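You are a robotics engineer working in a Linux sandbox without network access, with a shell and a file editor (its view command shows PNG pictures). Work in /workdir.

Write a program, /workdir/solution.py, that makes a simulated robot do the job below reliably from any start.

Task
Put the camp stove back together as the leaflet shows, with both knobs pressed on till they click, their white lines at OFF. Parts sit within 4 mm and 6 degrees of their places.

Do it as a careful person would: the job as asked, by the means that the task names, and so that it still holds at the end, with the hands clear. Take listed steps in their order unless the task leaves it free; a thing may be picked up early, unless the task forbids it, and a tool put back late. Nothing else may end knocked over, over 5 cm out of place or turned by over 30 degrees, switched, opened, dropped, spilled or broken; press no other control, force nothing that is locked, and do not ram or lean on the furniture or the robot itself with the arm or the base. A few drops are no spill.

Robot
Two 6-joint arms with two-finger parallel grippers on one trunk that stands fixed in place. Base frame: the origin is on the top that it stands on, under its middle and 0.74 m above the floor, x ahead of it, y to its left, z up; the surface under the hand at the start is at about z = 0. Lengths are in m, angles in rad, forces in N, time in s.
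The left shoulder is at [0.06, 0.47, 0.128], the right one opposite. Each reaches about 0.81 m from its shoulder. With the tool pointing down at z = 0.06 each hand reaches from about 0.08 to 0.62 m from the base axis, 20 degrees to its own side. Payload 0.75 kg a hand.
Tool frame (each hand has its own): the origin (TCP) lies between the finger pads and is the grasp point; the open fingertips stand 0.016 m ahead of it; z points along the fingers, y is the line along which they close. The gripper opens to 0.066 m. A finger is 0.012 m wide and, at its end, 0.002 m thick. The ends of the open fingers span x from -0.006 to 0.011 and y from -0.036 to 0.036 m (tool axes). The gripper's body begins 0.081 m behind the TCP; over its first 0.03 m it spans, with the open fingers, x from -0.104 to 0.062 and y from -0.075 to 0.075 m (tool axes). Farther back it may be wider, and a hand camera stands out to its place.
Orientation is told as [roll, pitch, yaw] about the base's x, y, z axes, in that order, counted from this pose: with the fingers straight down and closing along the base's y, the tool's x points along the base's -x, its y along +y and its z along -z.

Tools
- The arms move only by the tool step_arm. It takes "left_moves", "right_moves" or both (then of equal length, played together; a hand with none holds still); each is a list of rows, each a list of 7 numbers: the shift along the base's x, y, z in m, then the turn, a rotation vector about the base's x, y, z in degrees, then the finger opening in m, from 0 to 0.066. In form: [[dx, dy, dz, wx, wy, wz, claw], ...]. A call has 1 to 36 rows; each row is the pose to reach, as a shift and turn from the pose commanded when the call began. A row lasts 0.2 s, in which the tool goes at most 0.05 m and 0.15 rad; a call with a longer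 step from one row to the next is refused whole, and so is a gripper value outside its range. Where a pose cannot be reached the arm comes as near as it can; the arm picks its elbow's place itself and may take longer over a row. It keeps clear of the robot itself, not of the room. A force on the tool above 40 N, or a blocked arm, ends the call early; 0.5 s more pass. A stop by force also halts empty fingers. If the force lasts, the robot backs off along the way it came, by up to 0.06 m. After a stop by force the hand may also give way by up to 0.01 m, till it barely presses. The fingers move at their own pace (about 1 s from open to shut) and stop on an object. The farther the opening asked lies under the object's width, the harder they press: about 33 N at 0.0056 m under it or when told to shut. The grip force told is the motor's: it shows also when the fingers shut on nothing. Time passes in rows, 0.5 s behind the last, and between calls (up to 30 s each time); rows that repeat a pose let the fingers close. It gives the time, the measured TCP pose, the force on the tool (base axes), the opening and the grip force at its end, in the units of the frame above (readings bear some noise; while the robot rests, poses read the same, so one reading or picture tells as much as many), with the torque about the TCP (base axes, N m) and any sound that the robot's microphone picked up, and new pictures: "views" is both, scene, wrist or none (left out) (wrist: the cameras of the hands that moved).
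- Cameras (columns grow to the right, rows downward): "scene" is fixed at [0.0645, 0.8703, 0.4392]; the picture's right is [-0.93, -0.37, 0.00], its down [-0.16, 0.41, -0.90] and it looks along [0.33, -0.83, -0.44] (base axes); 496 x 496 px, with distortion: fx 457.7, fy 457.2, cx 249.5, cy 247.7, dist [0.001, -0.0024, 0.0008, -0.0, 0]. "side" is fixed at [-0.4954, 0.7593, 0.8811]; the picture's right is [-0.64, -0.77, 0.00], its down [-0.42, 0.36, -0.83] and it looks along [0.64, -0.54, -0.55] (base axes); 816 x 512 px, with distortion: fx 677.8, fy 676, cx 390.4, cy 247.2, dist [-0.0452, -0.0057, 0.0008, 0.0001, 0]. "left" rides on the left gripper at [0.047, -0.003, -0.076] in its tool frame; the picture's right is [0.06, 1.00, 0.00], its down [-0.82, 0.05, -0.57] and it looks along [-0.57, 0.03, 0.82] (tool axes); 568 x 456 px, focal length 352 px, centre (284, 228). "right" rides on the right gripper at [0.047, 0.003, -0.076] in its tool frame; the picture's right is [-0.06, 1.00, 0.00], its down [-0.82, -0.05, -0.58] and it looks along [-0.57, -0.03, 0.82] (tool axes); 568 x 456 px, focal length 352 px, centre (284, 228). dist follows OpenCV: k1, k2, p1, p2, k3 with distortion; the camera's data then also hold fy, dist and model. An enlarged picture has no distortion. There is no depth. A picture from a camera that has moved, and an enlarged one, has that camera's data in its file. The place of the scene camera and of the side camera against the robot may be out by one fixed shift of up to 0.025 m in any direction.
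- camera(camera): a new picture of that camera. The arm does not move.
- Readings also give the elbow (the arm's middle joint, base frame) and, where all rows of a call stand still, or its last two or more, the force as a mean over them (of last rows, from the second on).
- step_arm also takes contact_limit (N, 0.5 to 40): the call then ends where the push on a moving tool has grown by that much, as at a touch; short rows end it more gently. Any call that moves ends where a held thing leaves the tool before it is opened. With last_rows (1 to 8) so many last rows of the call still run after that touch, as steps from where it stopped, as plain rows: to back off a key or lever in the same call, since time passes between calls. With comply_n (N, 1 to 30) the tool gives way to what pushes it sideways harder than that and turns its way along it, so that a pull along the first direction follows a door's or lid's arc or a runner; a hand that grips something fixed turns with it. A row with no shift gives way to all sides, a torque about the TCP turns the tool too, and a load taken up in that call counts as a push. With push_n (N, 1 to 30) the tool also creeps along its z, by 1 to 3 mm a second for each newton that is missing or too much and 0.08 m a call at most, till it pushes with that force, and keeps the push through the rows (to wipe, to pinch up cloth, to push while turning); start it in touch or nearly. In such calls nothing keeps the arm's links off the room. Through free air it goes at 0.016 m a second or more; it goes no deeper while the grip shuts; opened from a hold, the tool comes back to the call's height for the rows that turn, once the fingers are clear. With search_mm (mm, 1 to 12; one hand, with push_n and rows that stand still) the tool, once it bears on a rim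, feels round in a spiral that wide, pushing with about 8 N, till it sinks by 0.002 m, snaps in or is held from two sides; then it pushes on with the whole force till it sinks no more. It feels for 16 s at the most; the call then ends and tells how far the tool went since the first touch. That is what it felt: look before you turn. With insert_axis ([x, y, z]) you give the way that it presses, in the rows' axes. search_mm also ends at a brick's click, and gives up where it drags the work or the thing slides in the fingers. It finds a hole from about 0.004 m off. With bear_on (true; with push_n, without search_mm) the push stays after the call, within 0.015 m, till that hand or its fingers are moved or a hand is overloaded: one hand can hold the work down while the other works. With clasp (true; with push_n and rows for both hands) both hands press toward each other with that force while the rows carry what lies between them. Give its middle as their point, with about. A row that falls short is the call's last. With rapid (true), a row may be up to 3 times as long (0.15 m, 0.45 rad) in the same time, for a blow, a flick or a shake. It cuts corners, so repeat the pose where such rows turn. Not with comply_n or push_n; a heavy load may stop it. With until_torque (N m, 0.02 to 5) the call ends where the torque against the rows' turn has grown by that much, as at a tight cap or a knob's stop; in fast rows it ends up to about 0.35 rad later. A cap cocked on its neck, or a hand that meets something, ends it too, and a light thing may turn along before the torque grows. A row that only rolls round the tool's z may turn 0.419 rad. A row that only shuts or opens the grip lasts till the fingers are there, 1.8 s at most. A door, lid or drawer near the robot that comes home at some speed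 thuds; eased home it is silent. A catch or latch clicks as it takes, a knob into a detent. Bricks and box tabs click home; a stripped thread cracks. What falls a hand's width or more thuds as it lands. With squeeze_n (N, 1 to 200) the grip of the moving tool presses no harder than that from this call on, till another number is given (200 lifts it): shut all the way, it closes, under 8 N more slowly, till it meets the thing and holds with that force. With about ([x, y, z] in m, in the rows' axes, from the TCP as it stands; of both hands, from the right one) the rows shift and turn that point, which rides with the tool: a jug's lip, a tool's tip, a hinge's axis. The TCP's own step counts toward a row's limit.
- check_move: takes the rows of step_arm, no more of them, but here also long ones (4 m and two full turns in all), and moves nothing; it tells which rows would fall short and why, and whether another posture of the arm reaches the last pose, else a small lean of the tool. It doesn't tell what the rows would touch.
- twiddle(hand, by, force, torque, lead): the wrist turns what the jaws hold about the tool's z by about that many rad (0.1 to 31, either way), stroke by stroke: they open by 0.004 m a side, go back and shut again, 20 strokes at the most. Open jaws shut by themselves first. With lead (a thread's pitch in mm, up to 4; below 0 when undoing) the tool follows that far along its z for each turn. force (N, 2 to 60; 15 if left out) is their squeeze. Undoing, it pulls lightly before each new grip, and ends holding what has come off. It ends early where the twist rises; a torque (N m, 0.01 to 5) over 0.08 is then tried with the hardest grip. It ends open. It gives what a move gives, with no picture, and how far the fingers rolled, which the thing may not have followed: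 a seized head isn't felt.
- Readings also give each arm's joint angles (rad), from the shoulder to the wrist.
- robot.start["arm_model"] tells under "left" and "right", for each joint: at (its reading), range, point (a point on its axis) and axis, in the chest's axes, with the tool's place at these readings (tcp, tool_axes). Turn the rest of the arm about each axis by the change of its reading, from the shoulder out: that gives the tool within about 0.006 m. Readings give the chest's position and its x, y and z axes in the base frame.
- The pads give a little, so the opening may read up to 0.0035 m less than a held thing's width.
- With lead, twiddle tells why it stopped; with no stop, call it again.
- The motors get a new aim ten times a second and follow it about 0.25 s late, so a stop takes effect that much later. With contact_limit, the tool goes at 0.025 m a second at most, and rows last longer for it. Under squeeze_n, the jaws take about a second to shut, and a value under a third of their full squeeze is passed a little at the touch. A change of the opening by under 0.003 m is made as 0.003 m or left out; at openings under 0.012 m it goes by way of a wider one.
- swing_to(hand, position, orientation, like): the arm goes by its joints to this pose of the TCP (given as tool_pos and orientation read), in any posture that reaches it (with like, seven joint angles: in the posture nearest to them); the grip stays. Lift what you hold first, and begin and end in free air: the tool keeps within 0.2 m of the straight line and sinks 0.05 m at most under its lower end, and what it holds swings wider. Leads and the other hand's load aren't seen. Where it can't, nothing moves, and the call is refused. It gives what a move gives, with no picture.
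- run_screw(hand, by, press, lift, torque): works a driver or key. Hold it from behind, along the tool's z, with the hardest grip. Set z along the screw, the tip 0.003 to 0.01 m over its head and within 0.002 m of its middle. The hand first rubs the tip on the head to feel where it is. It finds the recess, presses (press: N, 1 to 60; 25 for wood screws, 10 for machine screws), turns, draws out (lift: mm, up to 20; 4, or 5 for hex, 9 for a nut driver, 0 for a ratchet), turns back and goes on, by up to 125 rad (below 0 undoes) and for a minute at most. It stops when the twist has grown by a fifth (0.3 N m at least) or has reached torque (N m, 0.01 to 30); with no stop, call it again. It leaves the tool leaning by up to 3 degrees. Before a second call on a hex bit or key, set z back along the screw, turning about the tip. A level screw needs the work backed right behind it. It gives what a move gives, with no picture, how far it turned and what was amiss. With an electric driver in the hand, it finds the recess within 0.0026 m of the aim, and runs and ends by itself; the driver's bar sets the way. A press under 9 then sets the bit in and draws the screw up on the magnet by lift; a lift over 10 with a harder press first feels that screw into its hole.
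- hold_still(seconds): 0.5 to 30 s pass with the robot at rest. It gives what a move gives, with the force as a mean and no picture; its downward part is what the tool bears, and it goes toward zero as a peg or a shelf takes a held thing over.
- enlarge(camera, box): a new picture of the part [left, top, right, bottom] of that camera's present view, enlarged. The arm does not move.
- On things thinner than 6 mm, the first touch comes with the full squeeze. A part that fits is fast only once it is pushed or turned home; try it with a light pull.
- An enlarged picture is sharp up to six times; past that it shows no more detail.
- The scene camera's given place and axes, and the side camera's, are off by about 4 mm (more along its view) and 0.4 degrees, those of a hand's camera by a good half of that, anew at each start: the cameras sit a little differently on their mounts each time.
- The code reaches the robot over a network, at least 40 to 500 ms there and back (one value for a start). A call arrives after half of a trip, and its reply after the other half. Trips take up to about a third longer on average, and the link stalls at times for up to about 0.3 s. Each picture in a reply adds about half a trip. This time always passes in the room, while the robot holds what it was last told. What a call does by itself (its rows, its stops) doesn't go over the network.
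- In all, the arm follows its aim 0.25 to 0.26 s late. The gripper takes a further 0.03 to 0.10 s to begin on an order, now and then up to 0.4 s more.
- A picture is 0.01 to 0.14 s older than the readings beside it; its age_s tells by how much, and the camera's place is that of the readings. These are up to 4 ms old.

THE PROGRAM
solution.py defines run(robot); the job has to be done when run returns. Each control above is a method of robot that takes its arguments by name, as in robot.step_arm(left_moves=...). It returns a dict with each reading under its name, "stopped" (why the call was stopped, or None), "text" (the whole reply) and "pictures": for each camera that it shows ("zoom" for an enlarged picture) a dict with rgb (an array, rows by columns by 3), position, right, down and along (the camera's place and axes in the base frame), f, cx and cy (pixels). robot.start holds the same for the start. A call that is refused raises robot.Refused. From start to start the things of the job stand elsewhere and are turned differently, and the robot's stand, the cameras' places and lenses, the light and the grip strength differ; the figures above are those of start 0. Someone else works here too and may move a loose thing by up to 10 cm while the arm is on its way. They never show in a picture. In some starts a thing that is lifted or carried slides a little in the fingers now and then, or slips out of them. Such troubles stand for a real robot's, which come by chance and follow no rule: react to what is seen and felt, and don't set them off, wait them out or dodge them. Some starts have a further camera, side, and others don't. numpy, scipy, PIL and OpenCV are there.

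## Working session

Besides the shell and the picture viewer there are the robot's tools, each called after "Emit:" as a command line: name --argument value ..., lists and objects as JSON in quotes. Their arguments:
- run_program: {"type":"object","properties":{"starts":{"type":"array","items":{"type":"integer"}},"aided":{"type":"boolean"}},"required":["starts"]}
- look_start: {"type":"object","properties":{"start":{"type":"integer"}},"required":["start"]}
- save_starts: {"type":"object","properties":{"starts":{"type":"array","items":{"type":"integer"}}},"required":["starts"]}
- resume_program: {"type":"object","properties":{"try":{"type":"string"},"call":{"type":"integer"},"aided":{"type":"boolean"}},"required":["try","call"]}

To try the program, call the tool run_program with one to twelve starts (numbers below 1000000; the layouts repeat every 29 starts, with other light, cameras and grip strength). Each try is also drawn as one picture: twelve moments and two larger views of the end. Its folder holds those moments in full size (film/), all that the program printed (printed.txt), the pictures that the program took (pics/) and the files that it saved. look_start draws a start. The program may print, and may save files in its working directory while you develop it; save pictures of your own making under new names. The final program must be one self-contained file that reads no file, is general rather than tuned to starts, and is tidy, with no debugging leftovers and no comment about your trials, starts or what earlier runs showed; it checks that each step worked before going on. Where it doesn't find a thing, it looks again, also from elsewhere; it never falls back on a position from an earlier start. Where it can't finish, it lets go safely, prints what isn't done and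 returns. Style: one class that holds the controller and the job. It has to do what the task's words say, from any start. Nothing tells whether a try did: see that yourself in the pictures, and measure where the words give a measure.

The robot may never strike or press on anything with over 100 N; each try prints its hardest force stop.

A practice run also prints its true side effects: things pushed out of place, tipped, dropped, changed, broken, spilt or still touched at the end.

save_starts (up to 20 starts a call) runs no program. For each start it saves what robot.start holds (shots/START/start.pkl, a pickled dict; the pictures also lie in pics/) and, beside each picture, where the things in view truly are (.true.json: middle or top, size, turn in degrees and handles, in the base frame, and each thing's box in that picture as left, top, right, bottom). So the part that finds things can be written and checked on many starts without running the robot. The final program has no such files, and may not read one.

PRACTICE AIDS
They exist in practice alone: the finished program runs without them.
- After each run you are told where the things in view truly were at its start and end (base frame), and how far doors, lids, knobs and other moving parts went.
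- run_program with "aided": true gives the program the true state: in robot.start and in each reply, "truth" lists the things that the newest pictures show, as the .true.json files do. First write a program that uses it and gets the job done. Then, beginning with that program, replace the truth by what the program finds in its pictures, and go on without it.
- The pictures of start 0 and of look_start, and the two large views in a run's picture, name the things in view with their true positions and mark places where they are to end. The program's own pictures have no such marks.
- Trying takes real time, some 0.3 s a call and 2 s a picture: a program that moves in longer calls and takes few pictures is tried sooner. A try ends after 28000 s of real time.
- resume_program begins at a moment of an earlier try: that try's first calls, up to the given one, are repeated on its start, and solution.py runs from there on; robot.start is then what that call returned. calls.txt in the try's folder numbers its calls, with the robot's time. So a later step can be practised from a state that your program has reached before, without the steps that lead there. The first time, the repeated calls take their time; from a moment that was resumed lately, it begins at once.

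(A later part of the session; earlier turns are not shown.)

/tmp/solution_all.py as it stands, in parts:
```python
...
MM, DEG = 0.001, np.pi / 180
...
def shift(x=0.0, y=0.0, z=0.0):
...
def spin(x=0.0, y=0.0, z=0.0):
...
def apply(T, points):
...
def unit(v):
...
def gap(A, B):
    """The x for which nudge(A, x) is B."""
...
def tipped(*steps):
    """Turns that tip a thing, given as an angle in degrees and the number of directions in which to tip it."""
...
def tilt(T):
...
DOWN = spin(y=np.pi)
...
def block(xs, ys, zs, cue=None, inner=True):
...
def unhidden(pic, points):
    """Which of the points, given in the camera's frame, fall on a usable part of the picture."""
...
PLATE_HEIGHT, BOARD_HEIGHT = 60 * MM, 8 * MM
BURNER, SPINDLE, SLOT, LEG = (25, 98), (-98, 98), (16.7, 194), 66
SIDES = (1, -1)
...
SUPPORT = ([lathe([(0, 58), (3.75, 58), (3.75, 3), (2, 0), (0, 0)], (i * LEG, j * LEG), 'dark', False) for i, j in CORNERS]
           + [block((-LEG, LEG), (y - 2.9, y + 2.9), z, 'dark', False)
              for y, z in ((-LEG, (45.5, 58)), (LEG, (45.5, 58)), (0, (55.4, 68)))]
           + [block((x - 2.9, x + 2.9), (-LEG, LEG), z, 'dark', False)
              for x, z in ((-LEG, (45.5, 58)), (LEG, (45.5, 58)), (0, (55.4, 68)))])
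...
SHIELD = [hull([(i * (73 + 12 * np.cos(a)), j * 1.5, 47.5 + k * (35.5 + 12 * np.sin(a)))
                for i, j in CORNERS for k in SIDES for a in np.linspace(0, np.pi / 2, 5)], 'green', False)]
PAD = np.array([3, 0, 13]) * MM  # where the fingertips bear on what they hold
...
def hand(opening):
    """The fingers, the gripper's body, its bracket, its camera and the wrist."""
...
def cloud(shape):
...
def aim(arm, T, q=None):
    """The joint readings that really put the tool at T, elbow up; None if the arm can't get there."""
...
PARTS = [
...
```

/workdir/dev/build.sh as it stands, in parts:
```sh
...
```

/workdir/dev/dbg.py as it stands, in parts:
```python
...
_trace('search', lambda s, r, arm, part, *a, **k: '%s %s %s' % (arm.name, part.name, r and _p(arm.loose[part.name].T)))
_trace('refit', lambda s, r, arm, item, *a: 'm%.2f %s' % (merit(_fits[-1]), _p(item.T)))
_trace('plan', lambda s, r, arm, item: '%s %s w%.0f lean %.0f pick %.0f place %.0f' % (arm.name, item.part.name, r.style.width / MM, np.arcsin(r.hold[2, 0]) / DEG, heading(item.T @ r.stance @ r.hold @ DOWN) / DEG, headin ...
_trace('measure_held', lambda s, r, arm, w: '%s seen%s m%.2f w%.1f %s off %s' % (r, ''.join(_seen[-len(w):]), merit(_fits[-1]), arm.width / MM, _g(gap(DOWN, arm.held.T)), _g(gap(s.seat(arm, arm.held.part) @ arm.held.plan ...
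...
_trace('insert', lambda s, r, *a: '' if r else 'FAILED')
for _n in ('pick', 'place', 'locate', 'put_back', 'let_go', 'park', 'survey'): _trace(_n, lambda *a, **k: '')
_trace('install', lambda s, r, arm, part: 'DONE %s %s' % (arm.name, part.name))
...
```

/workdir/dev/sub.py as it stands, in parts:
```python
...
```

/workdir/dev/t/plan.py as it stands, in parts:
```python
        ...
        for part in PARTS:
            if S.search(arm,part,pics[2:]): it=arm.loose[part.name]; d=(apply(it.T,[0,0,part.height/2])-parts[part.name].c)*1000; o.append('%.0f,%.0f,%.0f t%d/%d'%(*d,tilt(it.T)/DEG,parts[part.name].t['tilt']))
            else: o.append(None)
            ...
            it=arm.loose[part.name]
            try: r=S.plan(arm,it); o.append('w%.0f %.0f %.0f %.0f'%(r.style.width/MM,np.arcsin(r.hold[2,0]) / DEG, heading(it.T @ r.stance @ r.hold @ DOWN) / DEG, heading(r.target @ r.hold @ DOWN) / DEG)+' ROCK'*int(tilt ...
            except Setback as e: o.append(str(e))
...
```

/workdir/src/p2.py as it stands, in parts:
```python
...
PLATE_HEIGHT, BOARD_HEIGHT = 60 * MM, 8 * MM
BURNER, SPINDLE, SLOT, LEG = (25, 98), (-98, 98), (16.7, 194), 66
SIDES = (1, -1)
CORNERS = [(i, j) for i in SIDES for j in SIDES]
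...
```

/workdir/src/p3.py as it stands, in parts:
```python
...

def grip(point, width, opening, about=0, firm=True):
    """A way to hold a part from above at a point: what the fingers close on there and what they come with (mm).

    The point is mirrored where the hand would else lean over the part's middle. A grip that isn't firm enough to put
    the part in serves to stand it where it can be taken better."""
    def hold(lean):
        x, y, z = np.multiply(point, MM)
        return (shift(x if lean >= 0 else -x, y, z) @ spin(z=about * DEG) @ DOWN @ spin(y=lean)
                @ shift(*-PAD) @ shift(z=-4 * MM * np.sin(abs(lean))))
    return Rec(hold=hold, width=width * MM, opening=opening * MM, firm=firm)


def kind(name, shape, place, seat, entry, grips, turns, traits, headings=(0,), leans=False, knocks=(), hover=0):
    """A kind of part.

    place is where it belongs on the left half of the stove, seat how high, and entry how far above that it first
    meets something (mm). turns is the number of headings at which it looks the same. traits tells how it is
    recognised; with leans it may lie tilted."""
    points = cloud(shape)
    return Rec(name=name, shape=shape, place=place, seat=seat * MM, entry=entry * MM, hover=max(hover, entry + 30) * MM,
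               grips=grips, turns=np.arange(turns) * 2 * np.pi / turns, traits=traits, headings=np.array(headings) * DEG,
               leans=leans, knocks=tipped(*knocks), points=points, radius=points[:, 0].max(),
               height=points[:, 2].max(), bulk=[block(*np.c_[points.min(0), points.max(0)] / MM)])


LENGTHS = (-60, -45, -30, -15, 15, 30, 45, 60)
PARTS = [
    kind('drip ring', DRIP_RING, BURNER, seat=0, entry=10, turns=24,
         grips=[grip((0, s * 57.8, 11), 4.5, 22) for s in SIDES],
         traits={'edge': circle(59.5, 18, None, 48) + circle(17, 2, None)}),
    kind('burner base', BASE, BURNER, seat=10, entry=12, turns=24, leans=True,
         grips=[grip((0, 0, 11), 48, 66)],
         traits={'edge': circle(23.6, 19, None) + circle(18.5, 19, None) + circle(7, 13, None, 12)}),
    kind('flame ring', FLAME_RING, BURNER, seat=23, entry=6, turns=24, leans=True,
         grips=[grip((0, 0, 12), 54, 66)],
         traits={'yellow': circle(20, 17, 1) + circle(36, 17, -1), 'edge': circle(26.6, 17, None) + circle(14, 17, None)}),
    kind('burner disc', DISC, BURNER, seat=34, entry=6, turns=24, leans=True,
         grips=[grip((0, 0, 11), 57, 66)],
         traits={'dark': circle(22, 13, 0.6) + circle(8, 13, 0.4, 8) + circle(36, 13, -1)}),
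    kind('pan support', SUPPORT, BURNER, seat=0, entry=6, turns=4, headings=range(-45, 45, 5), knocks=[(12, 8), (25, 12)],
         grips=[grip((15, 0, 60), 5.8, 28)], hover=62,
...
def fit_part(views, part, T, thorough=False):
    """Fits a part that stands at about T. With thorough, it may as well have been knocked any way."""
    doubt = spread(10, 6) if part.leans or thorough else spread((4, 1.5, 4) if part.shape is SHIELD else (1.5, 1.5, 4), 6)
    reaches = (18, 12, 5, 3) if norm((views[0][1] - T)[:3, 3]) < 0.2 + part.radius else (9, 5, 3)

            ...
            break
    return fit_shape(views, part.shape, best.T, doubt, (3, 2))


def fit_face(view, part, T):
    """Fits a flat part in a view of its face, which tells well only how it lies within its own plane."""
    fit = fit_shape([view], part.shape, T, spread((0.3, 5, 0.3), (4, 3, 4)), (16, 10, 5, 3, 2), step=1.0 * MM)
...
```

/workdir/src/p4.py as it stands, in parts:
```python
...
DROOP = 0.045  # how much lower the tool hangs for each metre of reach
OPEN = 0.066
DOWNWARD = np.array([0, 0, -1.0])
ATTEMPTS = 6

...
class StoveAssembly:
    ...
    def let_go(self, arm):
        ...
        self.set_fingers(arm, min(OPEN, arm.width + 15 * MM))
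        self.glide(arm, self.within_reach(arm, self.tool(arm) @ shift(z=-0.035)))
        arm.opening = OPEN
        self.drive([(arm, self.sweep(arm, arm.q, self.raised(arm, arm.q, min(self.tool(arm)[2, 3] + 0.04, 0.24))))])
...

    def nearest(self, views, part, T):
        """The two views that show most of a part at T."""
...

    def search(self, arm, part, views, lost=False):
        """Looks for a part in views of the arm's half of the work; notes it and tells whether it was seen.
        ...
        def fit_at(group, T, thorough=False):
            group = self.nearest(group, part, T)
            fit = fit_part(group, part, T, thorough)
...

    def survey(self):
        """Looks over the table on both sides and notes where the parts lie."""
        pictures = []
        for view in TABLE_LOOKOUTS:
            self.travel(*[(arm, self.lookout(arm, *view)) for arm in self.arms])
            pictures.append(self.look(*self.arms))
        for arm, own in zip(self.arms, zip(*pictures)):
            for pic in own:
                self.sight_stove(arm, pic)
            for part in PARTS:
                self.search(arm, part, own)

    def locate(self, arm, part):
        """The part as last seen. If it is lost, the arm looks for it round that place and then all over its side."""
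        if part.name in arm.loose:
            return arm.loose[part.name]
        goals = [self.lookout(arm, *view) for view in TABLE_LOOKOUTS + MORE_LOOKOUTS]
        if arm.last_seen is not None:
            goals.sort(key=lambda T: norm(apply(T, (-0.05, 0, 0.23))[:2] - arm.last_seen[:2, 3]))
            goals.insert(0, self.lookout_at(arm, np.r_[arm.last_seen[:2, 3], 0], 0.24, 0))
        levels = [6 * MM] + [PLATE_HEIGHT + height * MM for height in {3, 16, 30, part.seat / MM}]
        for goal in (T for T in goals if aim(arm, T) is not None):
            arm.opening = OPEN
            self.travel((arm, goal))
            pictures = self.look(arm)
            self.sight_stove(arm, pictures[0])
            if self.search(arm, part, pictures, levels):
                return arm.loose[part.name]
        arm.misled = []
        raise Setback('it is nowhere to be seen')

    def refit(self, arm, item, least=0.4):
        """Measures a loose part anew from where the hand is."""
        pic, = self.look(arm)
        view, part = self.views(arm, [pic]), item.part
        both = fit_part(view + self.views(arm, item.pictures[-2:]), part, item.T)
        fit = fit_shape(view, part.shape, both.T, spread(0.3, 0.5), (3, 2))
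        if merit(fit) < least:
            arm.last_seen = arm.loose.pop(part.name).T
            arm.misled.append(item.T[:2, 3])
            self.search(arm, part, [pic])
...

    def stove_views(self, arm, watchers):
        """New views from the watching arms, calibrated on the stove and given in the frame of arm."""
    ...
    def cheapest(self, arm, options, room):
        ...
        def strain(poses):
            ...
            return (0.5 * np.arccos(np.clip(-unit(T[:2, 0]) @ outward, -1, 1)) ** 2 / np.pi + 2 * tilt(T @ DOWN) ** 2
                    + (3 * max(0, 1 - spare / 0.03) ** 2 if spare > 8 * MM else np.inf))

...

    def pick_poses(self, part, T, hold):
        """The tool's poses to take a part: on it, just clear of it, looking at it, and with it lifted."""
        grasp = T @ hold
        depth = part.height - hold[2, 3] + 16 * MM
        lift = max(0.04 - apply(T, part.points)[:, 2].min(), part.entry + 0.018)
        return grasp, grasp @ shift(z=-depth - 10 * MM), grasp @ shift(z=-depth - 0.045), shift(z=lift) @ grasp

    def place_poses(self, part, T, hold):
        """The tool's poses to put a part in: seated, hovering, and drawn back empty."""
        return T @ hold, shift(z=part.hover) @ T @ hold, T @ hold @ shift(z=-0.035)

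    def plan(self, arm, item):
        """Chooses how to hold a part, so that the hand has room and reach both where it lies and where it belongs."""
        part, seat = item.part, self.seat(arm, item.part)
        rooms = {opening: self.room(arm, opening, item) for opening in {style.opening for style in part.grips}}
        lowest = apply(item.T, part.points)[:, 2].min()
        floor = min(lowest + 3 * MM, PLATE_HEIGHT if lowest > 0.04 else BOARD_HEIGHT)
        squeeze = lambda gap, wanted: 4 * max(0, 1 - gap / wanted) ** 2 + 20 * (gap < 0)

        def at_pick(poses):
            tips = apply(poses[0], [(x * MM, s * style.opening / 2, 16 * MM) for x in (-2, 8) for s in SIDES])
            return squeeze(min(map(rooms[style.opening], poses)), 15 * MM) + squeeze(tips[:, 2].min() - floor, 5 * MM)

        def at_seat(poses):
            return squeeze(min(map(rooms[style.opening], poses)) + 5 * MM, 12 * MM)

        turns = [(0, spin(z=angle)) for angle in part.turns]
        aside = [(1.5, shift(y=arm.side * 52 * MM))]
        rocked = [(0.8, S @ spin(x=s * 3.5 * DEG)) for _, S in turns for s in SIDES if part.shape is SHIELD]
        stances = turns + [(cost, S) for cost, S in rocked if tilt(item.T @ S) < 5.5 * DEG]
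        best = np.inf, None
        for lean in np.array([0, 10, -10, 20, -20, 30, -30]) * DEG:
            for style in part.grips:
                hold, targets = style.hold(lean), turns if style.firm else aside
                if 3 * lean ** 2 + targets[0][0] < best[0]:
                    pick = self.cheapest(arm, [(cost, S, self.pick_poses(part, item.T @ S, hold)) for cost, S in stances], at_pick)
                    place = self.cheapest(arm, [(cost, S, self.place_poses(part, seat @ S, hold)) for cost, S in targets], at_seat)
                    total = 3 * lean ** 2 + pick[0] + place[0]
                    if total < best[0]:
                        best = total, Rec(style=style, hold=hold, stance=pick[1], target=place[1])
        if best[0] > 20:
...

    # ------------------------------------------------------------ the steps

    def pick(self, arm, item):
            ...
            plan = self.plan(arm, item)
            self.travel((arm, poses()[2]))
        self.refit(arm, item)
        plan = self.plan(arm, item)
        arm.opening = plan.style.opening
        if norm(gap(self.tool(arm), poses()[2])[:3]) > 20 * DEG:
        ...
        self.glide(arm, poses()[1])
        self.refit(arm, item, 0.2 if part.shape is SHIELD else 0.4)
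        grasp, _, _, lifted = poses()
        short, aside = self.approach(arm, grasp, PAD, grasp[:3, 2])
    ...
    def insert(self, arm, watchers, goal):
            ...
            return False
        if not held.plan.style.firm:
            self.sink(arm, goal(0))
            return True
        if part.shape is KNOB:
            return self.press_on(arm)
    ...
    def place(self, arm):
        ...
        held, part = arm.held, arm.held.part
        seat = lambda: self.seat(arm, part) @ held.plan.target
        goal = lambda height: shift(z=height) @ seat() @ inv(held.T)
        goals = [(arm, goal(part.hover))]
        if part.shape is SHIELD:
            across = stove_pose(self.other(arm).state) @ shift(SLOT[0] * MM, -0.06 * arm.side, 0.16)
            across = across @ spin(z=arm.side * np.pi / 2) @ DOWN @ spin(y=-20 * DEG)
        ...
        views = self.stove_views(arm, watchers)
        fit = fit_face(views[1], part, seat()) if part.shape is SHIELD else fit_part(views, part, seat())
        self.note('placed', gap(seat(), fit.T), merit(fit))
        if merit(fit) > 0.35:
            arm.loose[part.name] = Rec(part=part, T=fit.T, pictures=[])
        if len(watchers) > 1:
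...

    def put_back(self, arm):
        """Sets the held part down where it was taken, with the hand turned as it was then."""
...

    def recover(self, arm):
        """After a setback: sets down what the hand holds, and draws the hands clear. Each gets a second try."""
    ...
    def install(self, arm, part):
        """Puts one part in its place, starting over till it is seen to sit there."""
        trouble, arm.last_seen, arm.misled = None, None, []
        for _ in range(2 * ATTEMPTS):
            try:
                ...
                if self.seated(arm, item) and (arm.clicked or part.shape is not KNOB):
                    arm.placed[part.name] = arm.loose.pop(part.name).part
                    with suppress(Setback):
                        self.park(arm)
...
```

```bash
cd /workdir && python - <<'E'
exec(open('/workdir/dev/sub.py').read())
# --- grips and kinds
between(p3,"def grip(point","LENGTHS =",'''def grip(point, width, opening, about=0, firm=True):
    """A way to hold a part at a point: what the fingers close on there and what they come with (mm).

    hold(lean) is the tool's pose on the part, leaning about the line on which the fingers close; the point is mirrored
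    where the hand would else lean over the part's middle. A grip that isn't firm enough to put the part in serves to
    stand it where it can be taken better, and may come from any side."""
    def hold(lean):
        x, y, z = np.multiply(point, MM)
        return (shift(x if lean >= 0 else -x, y, z) @ spin(z=about * DEG) @ DOWN @ spin(y=lean)
                @ shift(*-PAD) @ shift(z=-4 * MM * np.sin(abs(lean))))
    leans = sorted(range(-30, 31, 10) if firm else range(-135, 136, 15), key=abs)
    return Rec(hold=hold, leans=np.array(leans) * DEG, width=width * MM, opening=opening * MM, firm=firm)


def kind(name, shape, place, seat, entry, grips, turns, traits, headings=(0,), small=False, hover=0):
    """A kind of part.

    place is where it belongs on the left half of the stove, seat how high, and entry how far above that it first
    meets something (mm). turns is the number of headings at which it looks the same. traits tells how it is
    recognised. A small part may lie tilted, and may land any way up if it falls."""
    points = cloud(shape)
    knocks = tipped((45, 8), (90, 12), (135, 8), (160, 6), (180, 1)) if small else tipped((12, 8), (25, 12))
    return Rec(name=name, shape=shape, place=place, seat=seat * MM, entry=entry * MM, hover=max(hover, entry + 30) * MM,
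               grips=grips, turns=np.arange(turns) * 2 * np.pi / turns, traits=traits, headings=np.array(headings) * DEG,
               small=small, knocks=knocks, points=points, radius=points[:, 0].max(), height=points[:, 2].max(),
               bulk=[block(*np.c_[points.min(0), points.max(0)] / MM)])


''')
s=open(p3).read()
s=s.replace("leans=True","small=True").replace("part.leans","part.small").replace(" knocks=[(12, 8), (25, 12)],","")
s=s.replace("grips=[grip((0, 0, 11), 48, 66)]","grips=[grip((0, 0, 11), 48, 66), grip((0, 0, 9), 48, 66, firm=False)]")
s=s.replace("grips=[grip((0, 0, 12), 54, 66)]","grips=[grip((0, 0, 12), 54, 66), grip((0, 0, 10), 54, 66, firm=False)]")
s=s.replace("grips=[grip((0, 0, 11), 57, 66)]","grips=[grip((0, 0, 11), 57, 66), grip((0, 0, 9), 57, 66, firm=False)]")
s=s.replace("    return fit_shape(views, part.shape, best.T, doubt, (3, 2))\n\n\n\n","    return fit_shape(views, part.shape, best.T, doubt, (3, 2))\n\n\n")
open(p3,'w').write(s)
sub(p2,"BURNER, SPINDLE, SLOT, LEG = (25, 98), (-98, 98), (16.7, 194), 66","BURNER, SPINDLE, SLOT, LEG = (25, 98), (-98, 98), (16.7, 194), 66\nREST = (-94, 46)  # a free spot on the plate")

# --- survey, locate, refit
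between(p4,"    def survey(self):","    def stove_views(",'''    def survey(self):
        """Looks over the table on both sides and notes where the parts lie."""
        pictures = []
        for view in TABLE_LOOKOUTS:
            self.travel(*[(arm, self.lookout(arm, *view)) for arm in self.arms])
            pictures.append(self.look(*self.arms))
        for arm, own in zip(self.arms, zip(*pictures)):
            for pic in own:
                self.sight_stove(arm, pic)
            for part in PARTS:
                self.search(arm, part, self.views(arm, own))

    def locate(self, arm, part):
        """The part as last seen. If it is lost, the arm looks for it round that place and then all over its side."""
        if part.name in arm.loose:
            return arm.loose[part.name]
        goals = [self.lookout(arm, *view) for view in TABLE_LOOKOUTS + MORE_LOOKOUTS]
        if arm.last_seen is not None:
            place = arm.last_seen[:2, 3]
            goals.sort(key=lambda T: norm(apply(T, (-0.05, 0, 0.23))[:2] - place))
            goals.insert(0, self.lookout_at(arm, np.r_[place - 0.05 * unit(place - arm.points[0, :2]), 0], 0.23, 0))
        arm.opening, room = OPEN, self.room(arm, OPEN)
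        for goal in (T for T in goals if room(T) > 15 * MM and aim(arm, T) is not None):
            self.travel((arm, goal))
            pic, = self.look(arm)
            self.sight_stove(arm, pic)
            if self.search(arm, part, self.views(arm, [pic]), lost=True):
                return arm.loose[part.name]
        arm.misled = []
        raise Setback('it is nowhere to be seen')

    def forget(self, arm, item):
        arm.last_seen = arm.loose.pop(item.part.name).T

    def inspect(self, arm, item):
        """Looks from above at a part and at what lies round it, for any of it may have been moved."""
        views, part = self.views(arm, self.look(arm)), item.part
        fit = fit_part(views, part, item.T)
        if merit(fit) < 0.62:
            fit = fit_part(views, part, item.T, True)
        if merit(fit) > 0.4:
            item.T = fit.T
        else:
            self.forget(arm, item)
            arm.misled.append(item.T[:2, 3])
            self.search(arm, part, views, lost=True)
        for other in [other for other in arm.loose.values() if other.part is not part]:
            if merit(fit_part(views, other.part, other.T)) > 0.4 or self.search(arm, other.part, views):
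                continue
            if other.part.shape is SUPPORT and shown(views[0], other.part, other.T) > 0.3:
                self.forget(arm, other)
                self.locate(arm, other.part)
                raise Setback('something next to it was moved')
        if merit(fit) <= 0.4:
            raise Setback('it is not where it was')

    def refit(self, arm, item):
        """Measures a part from close by."""
        fit = fit_part(self.views(arm, self.look(arm)), item.part, item.T)
        moved = gap(item.T, fit.T)
        if merit(fit) < (0.2 if item.part.shape is SHIELD else 0.4) or norm(moved[:2]) > 20 * DEG:
            self.forget(arm, item)
            raise Setback('it is not where it was')
        item.T = fit.T

''')
between(p4,"    def nearest(self, views, part, T):","    def search(self","")
sub(p4,"group = self.nearest(group, part, T)","group = sorted(group, key=lambda view: -shown(view, part, T) ** 2 / norm((view[1] - T)[:3, 3]))[:2]")
sub(p3,"def grip(point",'''def shown(view, part, T):
    """The share of a part at T that falls on the usable part of a view."""
    return unhidden(view[0], apply(inv(view[1]) @ T, part.points)).mean()


def grip(point''')

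# --- let_go
sub(p4,'''        self.glide(arm, self.within_reach(arm, self.tool(arm) @ shift(z=-0.035)))
''','''        if self.tool(arm)[2, 3] < 0.19:
            self.glide(arm, self.within_reach(arm, self.tool(arm) @ shift(z=-0.035)))
''')

# --- planning
sub(p4,"if spare > 8 * MM else np.inf))","if spare > 8 * MM and T[2, 2] < -0.4 else np.inf))")
between(p4,"    def pick_poses(","    # ------------------------------------------------------------ the steps",'''    def pick_poses(self, part, T, hold):
        """The tool's poses to take a part: on it, just clear of it, looking at it, and with it lifted."""
        grasp = T @ hold
        depth = (part.height - hold[2, 3] if hold[2, 2] < -0.8 else part.radius) + 16 * MM
        lift = max(0.04 - apply(T, part.points)[:, 2].min(), part.entry + 0.018)
        return grasp, grasp @ shift(z=-depth - 10 * MM), grasp @ shift(z=-depth - 0.045), shift(z=lift) @ grasp

    def place_poses(self, part, T, hold):
        """The tool's poses to put a part in: seated, hovering, and drawn back empty."""
        return T @ hold, shift(z=part.hover) @ T @ hold, T @ hold @ shift(z=-0.035)

    def rests(self, arm, part, hold, lean):
        """Ways to stand a part on the free spot of the plate, each a cost and a pose counted from the part's seat.

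        Where the hand can't lean far enough to bring it upright, it is left on its edge, from which it tips over."""
        spot, ways = shift(*np.subtract(REST, part.place) * (MM, arm.side * MM), -part.seat), []
        for tip in {max(abs(lean) - most * DEG, 0) for most in (30, 45, 60)}:
            T = spin(*-np.sign(lean) * tip * hold[:3, 1])
            edge = part.points[apply(T, part.points)[:, 2].argmin()]
            T = shift(*edge * (1, 1, 0) - apply(T, edge)) @ T
            if tip < 95 * DEG:
                ways += [(1.5 + tip + 4 * (tip > 80 * DEG), spot @ spin(z=angle * DEG) @ T) for angle in range(0, 360, 15)]
        return ways

    def plan(self, arm, item):
        """Chooses how to hold a part, so that the hand has room and reach both where it lies and where it goes."""
        part, seat = item.part, self.seat(arm, item.part)
        rooms = {opening: self.room(arm, opening, item) for opening in {style.opening for style in part.grips}}
        outlines = {opening: np.vstack([solid.corners for solid in hand(opening)]) for opening in rooms}
        lowest = apply(item.T, part.points)[:, 2].min()
        floor = min(lowest + 3 * MM, PLATE_HEIGHT if lowest > 0.04 else BOARD_HEIGHT)
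        squeeze = lambda gap, wanted: 4 * max(0, 1 - gap / wanted) ** 2 + 20 * (gap < 0)

        def at_pick(poses):
            below = apply(poses[0], outlines[style.opening])[:, 2].min() - floor
            return squeeze(min(map(rooms[style.opening], poses)), 15 * MM) + squeeze(below, 5 * MM)

        def at_seat(poses):
            return squeeze(min(map(rooms[style.opening], poses)) + 5 * MM, 12 * MM)

        turns = [(0, spin(z=angle)) for angle in part.turns]
        rocked = [(0.8, S @ spin(x=s * 3.5 * DEG)) for _, S in turns for s in SIDES if part.shape is SHIELD]
        stances = turns + [(cost, S) for cost, S in rocked if tilt(item.T @ S) < 5.5 * DEG]
        best = 20, None
        for style, lean in ((style, lean) for style in part.grips for lean in style.leans):
            hold, least = style.hold(lean), 3 * lean ** 2 if style.firm else 1.5
            if least >= best[0]:
                continue
            pick = self.cheapest(arm, [(cost, S, self.pick_poses(part, item.T @ S, hold)) for cost, S in stances], at_pick)
            if least + pick[0] < best[0]:
                targets = [(least, S) for _, S in turns] if style.firm else self.rests(arm, part, hold, lean)
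                place = self.cheapest(arm, [(cost, S, self.place_poses(part, seat @ S, hold)) for cost, S in targets], at_seat)
                if pick[0] + place[0] < best[0]:
                    best = pick[0] + place[0], Rec(style=style, hold=hold, stance=pick[1], target=place[1])
        if not best[1]:
            self.forget(arm, item)
            raise Setback('there is no room to take it')
        return best[1]

''')

# --- pick
sub(p4,'''            self.travel((arm, poses()[2]))
        self.refit(arm, item)
        plan = self.plan(arm, item)
''','''            above = poses()[2]
            self.travel((arm, self.within_reach(arm, shift(z=max(OVER_ALL - above[2, 3], 0)) @ above)))
        self.inspect(arm, item)
        plan = self.plan(arm, item)
''')
sub(p4,"        self.refit(arm, item, 0.2 if part.shape is SHIELD else 0.4)\n","        self.refit(arm, item)\n")
sub(p4,"OPEN = 0.066\n","OPEN = 0.066\nOVER_ALL = 0.102  # the tool's height at which the fingers pass over any part that lies on the table\n")
sub(p4,'''        if not held.plan.style.firm:
            self.sink(arm, goal(0))
            return True
''','')
sub(p4,"        seat = lambda: self.seat(arm, part) @ held.plan.target\n","""        seat = lambda: self.seat(arm, part) @ held.plan.target
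        if not held.plan.style.firm:
            self.set_down(arm, seat())
            return self.let_go(arm)
""")
sub(p4,'''        fit = fit_face(views[1], part, seat()) if part.shape is SHIELD else fit_part(views, part, seat())
''','''        fit = fit_face(views[1], part, seat()) if part.shape is SHIELD else fit_part(views, part, seat())
''')
sub(p4,"Rec(part=part, T=fit.T, pictures=[])","Rec(part=part, T=fit.T)")
between(p4,"    def put_back(self, arm):","    def recover(",'''    def set_down(self, arm, T):
        """Sets the held part down at T, with the hand turned as planned even if the part has swung."""
        held, part, arm.last_seen = arm.held, arm.held.part, T
        grasp = T @ held.plan.hold
        planned, now = apply(T, part.points), apply(grasp @ held.T, part.points)
        goal = shift(*(planned - now).mean(0)[:2], max(planned[:, 2].min() - now[:, 2].min(), -3 * MM)) @ grasp
        self.travel((arm, self.within_reach(arm, shift(z=part.entry + 0.03) @ goal)))
        self.glide(arm, shift(z=part.entry + 0.015) @ goal)
        self.approach(arm, goal, held.T[:3, 3], DOWNWARD)

    def put_back(self, arm):
        """Sets down what the hand holds where it was taken."""
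        if arm.held:
            self.set_down(arm, arm.held.origin)
            arm.loose[arm.held.part.name] = Rec(part=arm.held.part, T=arm.held.origin)

''')
d='/workdir/dev/dbg.py'
sub(d,"_trace('refit',","_trace('inspect', lambda s, r, arm, item: _p(item.T))\n_trace('refit',")
sub(d,"lean %.0f pick %.0f place %.0f' % (arm.name, item.part.name, r.style.width / MM, np.arcsin(r.hold[2, 0]) / DEG,","lean %.0f pick %.0f place %.0f' % (arm.name, item.part.name, r.style.width / MM, np.arctan2(r.hold[2, 0], -r.hold[2, 2]) / DEG,")
sub(d,"+ ' ROCK' * int(tilt(r.stance) > .01))","+ ' ROCK' * int(tilt(r.stance) > .01) + ('' if r.style.firm else ' REST tip %.0f' % (tilt(r.target) / DEG)))")
sub(d,"'put_back', ","'put_back', 'set_down', ")
t='/workdir/dev/t/plan.py'
sub(t,"S.search(arm,part,pics[2:])","S.search(arm,part,S.views(arm,pics[2:]))")
sub(t,"+' ROCK'*int(tilt(r.stance)>.01))","+' ROCK'*int(tilt(r.stance)>.01)+' REST'*int(not r.style.firm))")
E
sed -i 's/cy\[0\]//' dev/t/plan.py; (OMP_NUM_THREADS=1 python dev/t/plan.py 2 4 5 6 7 9 > /tmp/h1.txt 2>&1 & OMP_NUM_THREADS=1 python dev/t/plan.py 13 15 18 22 25 28 > /tmp/h2.txt 2>&1; wait); cat /tmp/h1.txt /tmp/h2.txt
```

```text
2 l ++++ 2,7,1 t1/0 | 4,11,2 t8/0 | 6,8,-1 t1/0 | 15,7,-2 t8/5 | 3,-7,-2 t0/0 | 15,-6,-3 t0/0 | -5,-5,12 t3/0 2.0
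         w4 -0 -30 -30 | w48 -10 -48 -45 | w54 -10 -14 -45 | w57 -10 0 -45 | w6 -10 0 -90 | w11 -0 -0 0 | w3 -10 -91 0 0.4
2 r ++++ -1,0,-0 t0/0 | -1,-0,-3 t1/0 | -2,0,0 t1/0 | -1,-0,-1 t6/5 | -1,0,-1 t0/0 | -1,1,1 t8/0 | 1,-0,-3 t0/0 1.3
         w4 -0 14 45 | w48 10 70 45 | w54 -0 -2 45 | w57 -0 42 45 | w6 -0 1 0 | w11 -0 -88 0 | w3 -0 91 0 0.5
4 l ++++ -1,-0,0 t0/0 | 1,-0,2 t7/0 | -0,-0,-1 t3/0 | -0,-0,-2 t5/0 | -1,0,-0 t0/0 | -1,0,0 t1/0 | -2,-0,2 t1/0 1.1
         w4 -0 -15 -45 | w48 10 5 -30 | w54 -0 7 -45 | w57 -0 -45 -45 | w6 -0 9 -90 | w11 -0 4 0 | w3 -10 -81 0 0.3
4 r ++++ -1,0,-3 t0/0 | -1,-0,-2 t10/12 | -1,-0,-3 t1/0 | -0,0,-3 t0/0 | -1,0,-3 t0/0 | 1,-0,-4 t2/0 | -1,0,-2 t0/0 1.2
         w4 -0 31 45 | w48 10 0 -15 | w54 -0 -3 45 | w57 -0 45 45 | w6 -10 -2 90 | w36 -15 -11 30 REST | w3 -0 88 0 ROCK 1.0
5 l +++- -2,0,1 t0/0 | -1,-0,-2 t4/0 | -2,-0,-2 t1/0 | -1,0,-1 t1/0 | -1,0,-1 t0/0 | -1,1,-3 t0/0 | -6,2,5 t1/0 1.2
         w4 -0 -16 -45 | w48 -0 -28 -45 | w54 -0 -17 -45 | w57 -0 -56 -45 | w6 -10 1 -90 | w11 -0 -39 0 | w3 -10 -89 0 ROCK 0.3
5 r ++++ -1,-0,-1 t0/0 | -1,0,-2 t13/15 | -1,-1,-2 t0/0 | -0,-0,-3 t2/0 | -1,-0,-3 t0/0 | -3,4,1 t12/19 | 1,-0,-5 t0/0 1.2
         w4 -0 14 45 | w48 10 -9 45 | w54 -0 -1 45 | w57 -0 62 45 | w6 -0 0 0 | w11 -0 0 0 | w3 -0 90 0 ROCK 0.3
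6 l ++++ -1,0,-1 t0/0 | -1,-0,-1 t1/0 | -1,1,-2 t0/0 | -1,-1,-1 t0/0 | -0,-1,-2 t0/0 | -2,-1,1 t1/0 | -0,-2,-3 t1/0 1.4
         w4 -0 -18 -45 | w48 20 -46 15 | w54 -0 0 -45 | w57 -0 -47 -45 | w6 -0 2 -90 | w11 -0 2 0 | w3 -0 -87 0 ROCK 0.5
6 r ++++ -1,-0,-3 t0/0 | -1,-0,-3 t2/0 | -1,-0,-2 t1/0 | -1,-1,-2 t20/21 | -1,0,-2 t0/0 | -0,0,-2 t0/0 | 0,1,-4 t0/0 1.2
         w4 -0 46 60 | w48 -0 40 45 | w54 -0 2 45 | w57 10 86 -15 | w6 -10 -0 90 | w11 -0 60 180 | w3 -10 89 0 0.4
7 l ++++ -1,-0,-2 t1/0 | -0,-1,3 t2/0 | -0,-0,-3 t0/0 | -1,-0,-1 t0/0 | -0,-0,-1 t0/0 | -1,-0,0 t1/0 | -1,-0,1 t1/0 1.2
         w4 -0 -30 -45 | w48 -0 -59 -60 | w54 -0 -13 -60 | w57 -0 -63 -45 | w6 -10 2 -90 | w11 -0 -17 180 | w3 -0 -88 0 0.3
7 r ++++ -2,-1,-0 t1/0 | -3,1,-1 t1/0 | -3,-3,-2 t9/3 | -1,-2,-4 t9/0 | -1,-1,-4 t0/0 | -2,-0,-3 t2/0 | -4,0,0 t0/0 1.2
         w4 -0 30 60 | w48 10 55 45 | w54 -0 45 45 | w57 -0 -87 45 | w6 -0 2 90 | w11 -10 43 180 | w3 -0 -88 0 0.5
9 l +++- -1,-0,-2 t2/0 | -1,1,-3 t9/14 | 1,-0,-2 t3/0 | 1,1,-4 t0/0 | -0,-0,-3 t0/0 | -0,0,-3 t2/0 | -3,1,2 t1/0 1.2
         w4 -0 -31 -45 | w48 30 -1 45 | w54 -0 -14 -45 | w57 -0 -52 -45 | w6 -10 1 -90 | w11 10 127 0 | w3 -0 -89 0 0.9
9 r ++++ -2,-0,1 t0/0 | -1,0,-1 t1/0 | -1,-0,-3 t0/0 | -1,-0,-4 t6/0 | -1,-0,-2 t0/0 | -1,-0,-2 t24/23 | -5,1,3 t1/0 1.2
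         w4 -0 13 30 | w48 -0 44 45 | w54 -0 -2 45 | w57 10 -43 45 | w6 -0 2 0 | w36 15 85 90 REST | w3 -10 92 0 0.8
13 l +++- -0,-0,0 t2/0 | 1,-2,-3 t20/19 | 2,-3,-3 t10/0 | 1,-2,-2 t1/0 | 0,-1,-0 t0/0 | 0,-2,2 t4/0 | 8,-3,-11 t1/0 1.3
         w4 -0 -53 -60 | w48 20 -15 45 | w54 -0 -32 -45 | w57 -10 -47 -45 | w6 -10 4 -90 | w11 -10 53 180 | w3 -10 -85 0 ROCK 0.5
13 r ++++ -2,-1,-2 t2/0 | -2,-1,-5 t14/15 | -1,-1,-2 t0/0 | -1,0,-3 t14/22 | -1,-0,-3 t0/0 | -2,-0,-2 t7/0 | 0,-0,-5 t1/0 1.2
         w4 -0 39 45 | w48 20 3 0 | w54 -0 -12 45 | w57 10 63 45 | w6 -0 -0 0 | w11 10 -116 0 | w3 -10 89 0 0.9
15 l +++- -1,0,-2 t2/0 | -3,2,-2 t5/12 | -1,1,-1 t22/0 | -3,2,-4 t1/0 | -4,1,-1 t2/0 | -2,2,-5 t0/0 | -1,1,-7 t0/0 1.3
         w4 -0 -60 -90 | w48 -10 -47 -60 | w54 -10 -5 -60 | w57 -10 -47 -45 | w6 -20 -0 -90 | w11 20 108 0 | w3 -10 -91 0 ROCK 0.9
15 r ++++ -2,-1,0 t0/0 | -2,-0,-0 t10/0 | -1,0,-1 t1/0 | -1,1,0 t16/21 | -0,-0,0 t0/0 | -1,-1,1 t27/24 | -1,-0,1 t0/0 1.2
         w4 -0 -0 30 | w48 -0 31 45 | w54 -0 -14 45 | w57 10 77 45 | w6 -0 -3 0 | w11 20 106 180 | w3 -0 86 0 ROCK 0.7
18 l +++- -1,-0,-3 t1/0 | -3,0,5 t10/0 | -1,1,1 t1/3 | -1,0,2 t2/0 | -1,-0,-0 t0/0 | 1,-0,1 t2/0 | 2,-0,-5 t0/0 1.4
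         w4 -0 -30 -45 | w48 -0 -61 -45 | w54 -0 -17 -45 | w57 -10 -43 -45 | w6 -10 3 -90 | w11 -0 3 0 | w3 -20 -87 0 0.3
18 r ++++ -1,1,-1 t1/0 | -2,-0,0 t9/0 | -1,0,-2 t22/22 | -1,-1,-4 t6/0 | -1,-0,-3 t0/0 | -2,0,-2 t0/0 | -2,0,-3 t0/0 1.2
         w4 -0 1 30 | w48 -0 54 45 | w54 20 51 90 | w57 -0 -86 45 | w6 -0 -5 0 | w11 -0 14 180 | w3 -10 85 0 ROCK 0.6
22 l +++- -1,-1,-1 t0/0 | -1,0,-4 t2/0 | -1,1,-4 t5/0 | -1,1,-5 t1/0 | -0,-1,-3 t1/0 | -2,1,-4 t4/0 | -7,2,5 t1/0 1.2
         w4 -0 -45 -60 | w48 20 -43 -135 | w54 -0 -3 -45 | w57 -0 -57 -45 | w6 -10 2 -90 | w11 -0 2 0 | w3 -10 -88 0 0.5
22 r +++- -1,-1,1 t0/0 | -2,0,6 t2/0 | -3,-5,-2 t1/0 | -4,-5,-4 t5/0 | -3,-5,-4 t0/0 | -4,-7,-5 t27/25 | -14,-5,9 t2/0 1.4
         w4 -0 30 45 | w48 -0 44 45 | w54 -0 -13 45 | w57 -0 -40 45 | w6 -0 3 0 | w11 20 93 0 | w3 -0 92 0 0.3
25 l ++++ -2,0,-2 t1/0 | -2,1,-2 t0/0 | -2,1,-2 t2/0 | -2,-0,-2 t1/0 | -1,-0,-4 t0/0 | -2,-0,-0 t1/0 | -3,0,2 t1/0 1.2
         w4 -0 -45 -60 | w48 10 -42 -45 | w54 -0 1 -45 | w57 -0 -44 -45 | w6 -0 8 -90 | w11 -0 1 0 | w3 -10 -87 0 0.4
25 r +++- -2,-0,-0 t1/0 | -2,-1,-1 t10/11 | -1,-1,-1 t3/3 | -2,-2,-1 t0/0 | -1,-1,-2 t0/0 | -1,-1,-2 t19/17 | -1,-1,-3 t0/0 1.4
         w4 -0 15 45 | w48 10 -7 -15 | w54 -0 6 45 | w57 -0 56 45 | w6 -10 -1 90 | w36 15 70 105 REST | w3 -0 90 0 ROCK 0.8
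28 l ++++ -1,-1,-3 t3/0 | -3,1,-5 t2/0 | -1,0,-4 t7/0 | -3,-0,-1 t2/0 | -0,-1,-2 t0/0 | -0,0,-3 t3/0 | -10,0,16 t3/0 1.6
         w4 -0 -15 -45 | w48 10 15 -45 | w54 -0 3 -45 | w57 -0 -59 -45 | w6 -0 -4 -90 | w11 20 -153 0 | w3 -0 -95 0 0.8
28 r ++++ -1,-0,-1 t1/0 | -2,1,-10 t4/0 | -1,-0,-0 t0/0 | -2,-1,0 t5/5 | -1,-0,-1 t0/0 | -2,1,3 t8/19 | -0,-0,-3 t0/0 1.2
         w4 -0 30 45 | w48 -0 12 45 | w54 -0 4 45 | w57 10 57 45 | w6 -0 -0 90 | w36 -0 63 90 REST | w3 -0 89 0 0.9
```

```bash
cd /workdir && python - <<'E'
exec(open('/workdir/dev/sub.py').read())
sub(p4,"        if merit(fit) < 0.62:\n            fit = fit_part(views, part, item.T, True)","        if merit(fit) < (0.62 if part.small else 0.4):\n            fit = fit_part(views, part, item.T, True)")
E
cat > dev/x_flip.py <<'E'

ATTEMPTS = 2
def _flip(S, arm, part):
    F = shift(z=part.height / 2) @ spin(x=np.pi) @ shift(z=-part.height / 2)
    item = S.locate(arm, part)
    plan = S.plan(arm, item)
    S.travel((arm, S.pick_poses(part, item.T @ plan.stance, plan.hold)[2])); S.inspect(arm, item)
    def fake(f):
        def g(arm, item):
            item.T = item.T @ F; f(arm, item); item.T = item.T @ F
        return g
    item.T = item.T @ F
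    S.inspect, S.refit = fake(S.inspect), fake(S.refit)
    try:
        S.pick(arm, item); S.place(arm)
    finally:
        del S.inspect, S.refit
    spot = apply(stove_pose(arm.state), (REST[0] * MM, arm.side * REST[1] * MM, 0))
    back = lambda d: spot - d * np.r_[unit(spot[:2] - arm.points[0, :2]), 0]
    for d, dist, lean in ((0.03, 0.2, 0), (0.01, 0.09, 0), (0, 0.09, 20)):
        S.travel((arm, S.lookout_at(arm, back(d), dist, lean))); pic, = S.look(arm); S.sight_stove(arm, pic)
        _say('#%d' % (len(S.robot.log) - 1), 'FLIPPIC', arm.name, part.name)
def _job(robot):
    S = StoveAssembly(robot); S.calibrate(); S.survey()
    for part in PARTS[:6]:
        for arm in S.arms:
            try:
                if part.small: _flip(S, arm, part)
            except Setback as e:
                _say('FLIP FAILED', e); S.recover(arm)
            try:
                seen = arm.last_seen
                S.install(arm, part)
            except Setback as e:
                _say('INSTALL FAILED', e); S.recover(arm); arm.loose.pop(part.name, 0)
E
python - <<'E'
exec(open('/workdir/dev/sub.py').read())
sub(p4,"""        trouble, arm.last_seen, arm.misled = None, None, []
""","""        trouble, arm.misled = None, []
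""")
sub(p4,"""                    arm.placed[part.name] = arm.loose.pop(part.name).part
""","""                    arm.placed[part.name], arm.last_seen = arm.loose.pop(part.name).part, None
""")
E
dev/build.sh dev/x_flip.py
```

```text
1556 solution.py
```

Emit:
run_program --starts '[0,2]'

```text
start 0: the program ran to its end; ended at 1049 s after 803 calls; force stops 0; side effects: none; picture: runs/022_start0/film.png
truly, at the start (base frame, m): steel drip ring middle [0.281, 0.28, 0.017], turned 89.0 degrees; grey burner base middle [0.216, 0.382, 0.015], turned -101.0 degrees; brass flame ring middle [0.344, 0.409, 0.019], turned -91.0 degrees; black burner disc middle [0.424, 0.407, 0.018], turned -91.0 degrees; black pan support middle [0.476, 0.276, 0.042], turned -91.0 degrees; green wind shield middle [0.589, 0.314, 0.056], turned -1.0 degrees; steel drip ring middle [0.326, -0.354, 0.017], turned -93.0 degrees; grey burner base middle [0.104, -0.302, 0.01], turned -42.0 degrees; brass flame ring middle [0.229, -0.516, 0.013], turned 29.0 degrees; black burner disc middle [0.433, -0.495, 0.018], turned -93.0 degrees; black pan support middle [0.496, -0.368, 0.042], turned -93.0 degrees; green wind shield middle [0.605, -0.414, 0.056], turned -3.0 degrees; red gas knob middle [0.542, 0.409, 0.021], turned -177.0 degrees; red gas knob middle [0.532, -0.529, 0.021], turned -106.0 degrees; green camp stove middle [0.374, -0.039, 0.048], turned -90.0 degrees; left stove parts board middle [0.417, 0.317, 0.017], turned -91.0 degrees
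truly, at the end (base frame, m): steel drip ring middle [0.402, 0.058, 0.069], turned 76.0 degrees; grey burner base middle [0.402, 0.058, 0.08], turned 138.0 degrees; brass flame ring middle [0.223, 0.029, 0.027], turned -78.0 degrees; black burner disc middle [0.407, 0.055, 0.091], turned -97.0 degrees; black pan support middle [0.401, 0.06, 0.094], turned -180.0 degrees; green wind shield middle [0.589, 0.314, 0.056], turned -1.0 degrees; steel drip ring middle [0.402, -0.137, 0.069], turned -71.0 degrees; grey burner base middle [0.402, -0.137, 0.08], turned -88.0 degrees; brass flame ring middle [0.402, -0.138, 0.092], turned 72.0 degrees; black burner disc middle [0.284, -0.085, 0.068], turned 172.0 degrees; black pan support middle [0.402, -0.137, 0.094], turned -90.0 degrees; green wind shield middle [0.605, -0.414, 0.056], turned -3.0 degrees; red gas knob middle [0.279, 0.059, 0.073], turned -90.0 degrees; red gas knob middle [0.279, -0.137, 0.073], turned -90.0 degrees; left stove parts board middle [0.417, 0.317, 0.017], turned -91.0 degrees; right stove parts board middle [0.433, -0.405, 0.017], turned -93.0 degrees

start 2: the program ran to its end; ended at 994 s after 714 calls; force stops 3, the hardest at 48 N; side effects: none; picture: runs/022_start2/film.png
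truly, at the start (base frame, m): steel drip ring middle [0.314, 0.281, 0.017], turned -90.0 degrees; grey burner base middle [0.159, 0.355, 0.01], turned 100.0 degrees; brass flame ring middle [0.284, 0.39, 0.017], turned 25.0 degrees; black burner disc middle [0.386, 0.423, 0.017], turned 171.0 degrees; black pan support middle [0.484, 0.286, 0.042], turned -90.0 degrees; green wind shield middle [0.596, 0.326, 0.056], turned 0.0 degrees; steel drip ring middle [0.314, -0.359, 0.017], turned -90.0 degrees; grey burner base middle [0.121, -0.284, 0.01], turned 85.0 degrees; brass flame ring middle [0.349, -0.494, 0.019], turned -90.0 degrees; black burner disc middle [0.59, -0.542, 0.008], turned 94.0 degrees; black pan support middle [0.484, -0.364, 0.042], turned -90.0 degrees; green wind shield middle [0.596, -0.404, 0.056], turned 0.0 degrees; red gas knob middle [0.509, 0.416, 0.021], turned -90.0 degrees; red gas knob middle [0.501, -0.512, 0.021], turned -180.0 degrees; green camp stove middle [0.374, -0.039, 0.048], turned -90.0 degrees; left stove parts board middle [0.424, 0.326, 0.017], turned -90.0 degrees
truly, at the end (base frame, m): steel drip ring middle [0.402, 0.059, 0.069], turned -103.0 degrees; grey burner base middle [0.401, 0.059, 0.08], turned -170.0 degrees; brass flame ring middle [0.401, 0.06, 0.092], turned -4.0 degrees; black burner disc middle [0.294, -0.017, 0.068], turned 38.0 degrees; black pan support middle [0.403, 0.059, 0.094], turned -180.0 degrees; green wind shield middle [0.596, 0.326, 0.056], turned 0.0 degrees; steel drip ring middle [0.402, -0.138, 0.069], turned -79.0 degrees; grey burner base middle [0.402, -0.137, 0.08], turned 118.0 degrees; brass flame ring middle [0.402, -0.137, 0.092], turned -33.0 degrees; black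 burner disc middle [0.402, -0.138, 0.102], turned 75.0 degrees; black pan support middle [0.402, -0.138, 0.094], turned -90.0 degrees; green wind shield middle [0.554, -0.399, 0.055], turned -1.0 degrees; red gas knob middle [0.294, -0.012, 0.088], turned -62.0 degrees; red gas knob middle [0.279, -0.137, 0.073], turned -90.0 degrees; right stove parts board middle [0.379, -0.398, 0.017], turned -91.0 degrees; left stove parts board middle [0.424, 0.326, 0.017], turned -90.0 degrees
```

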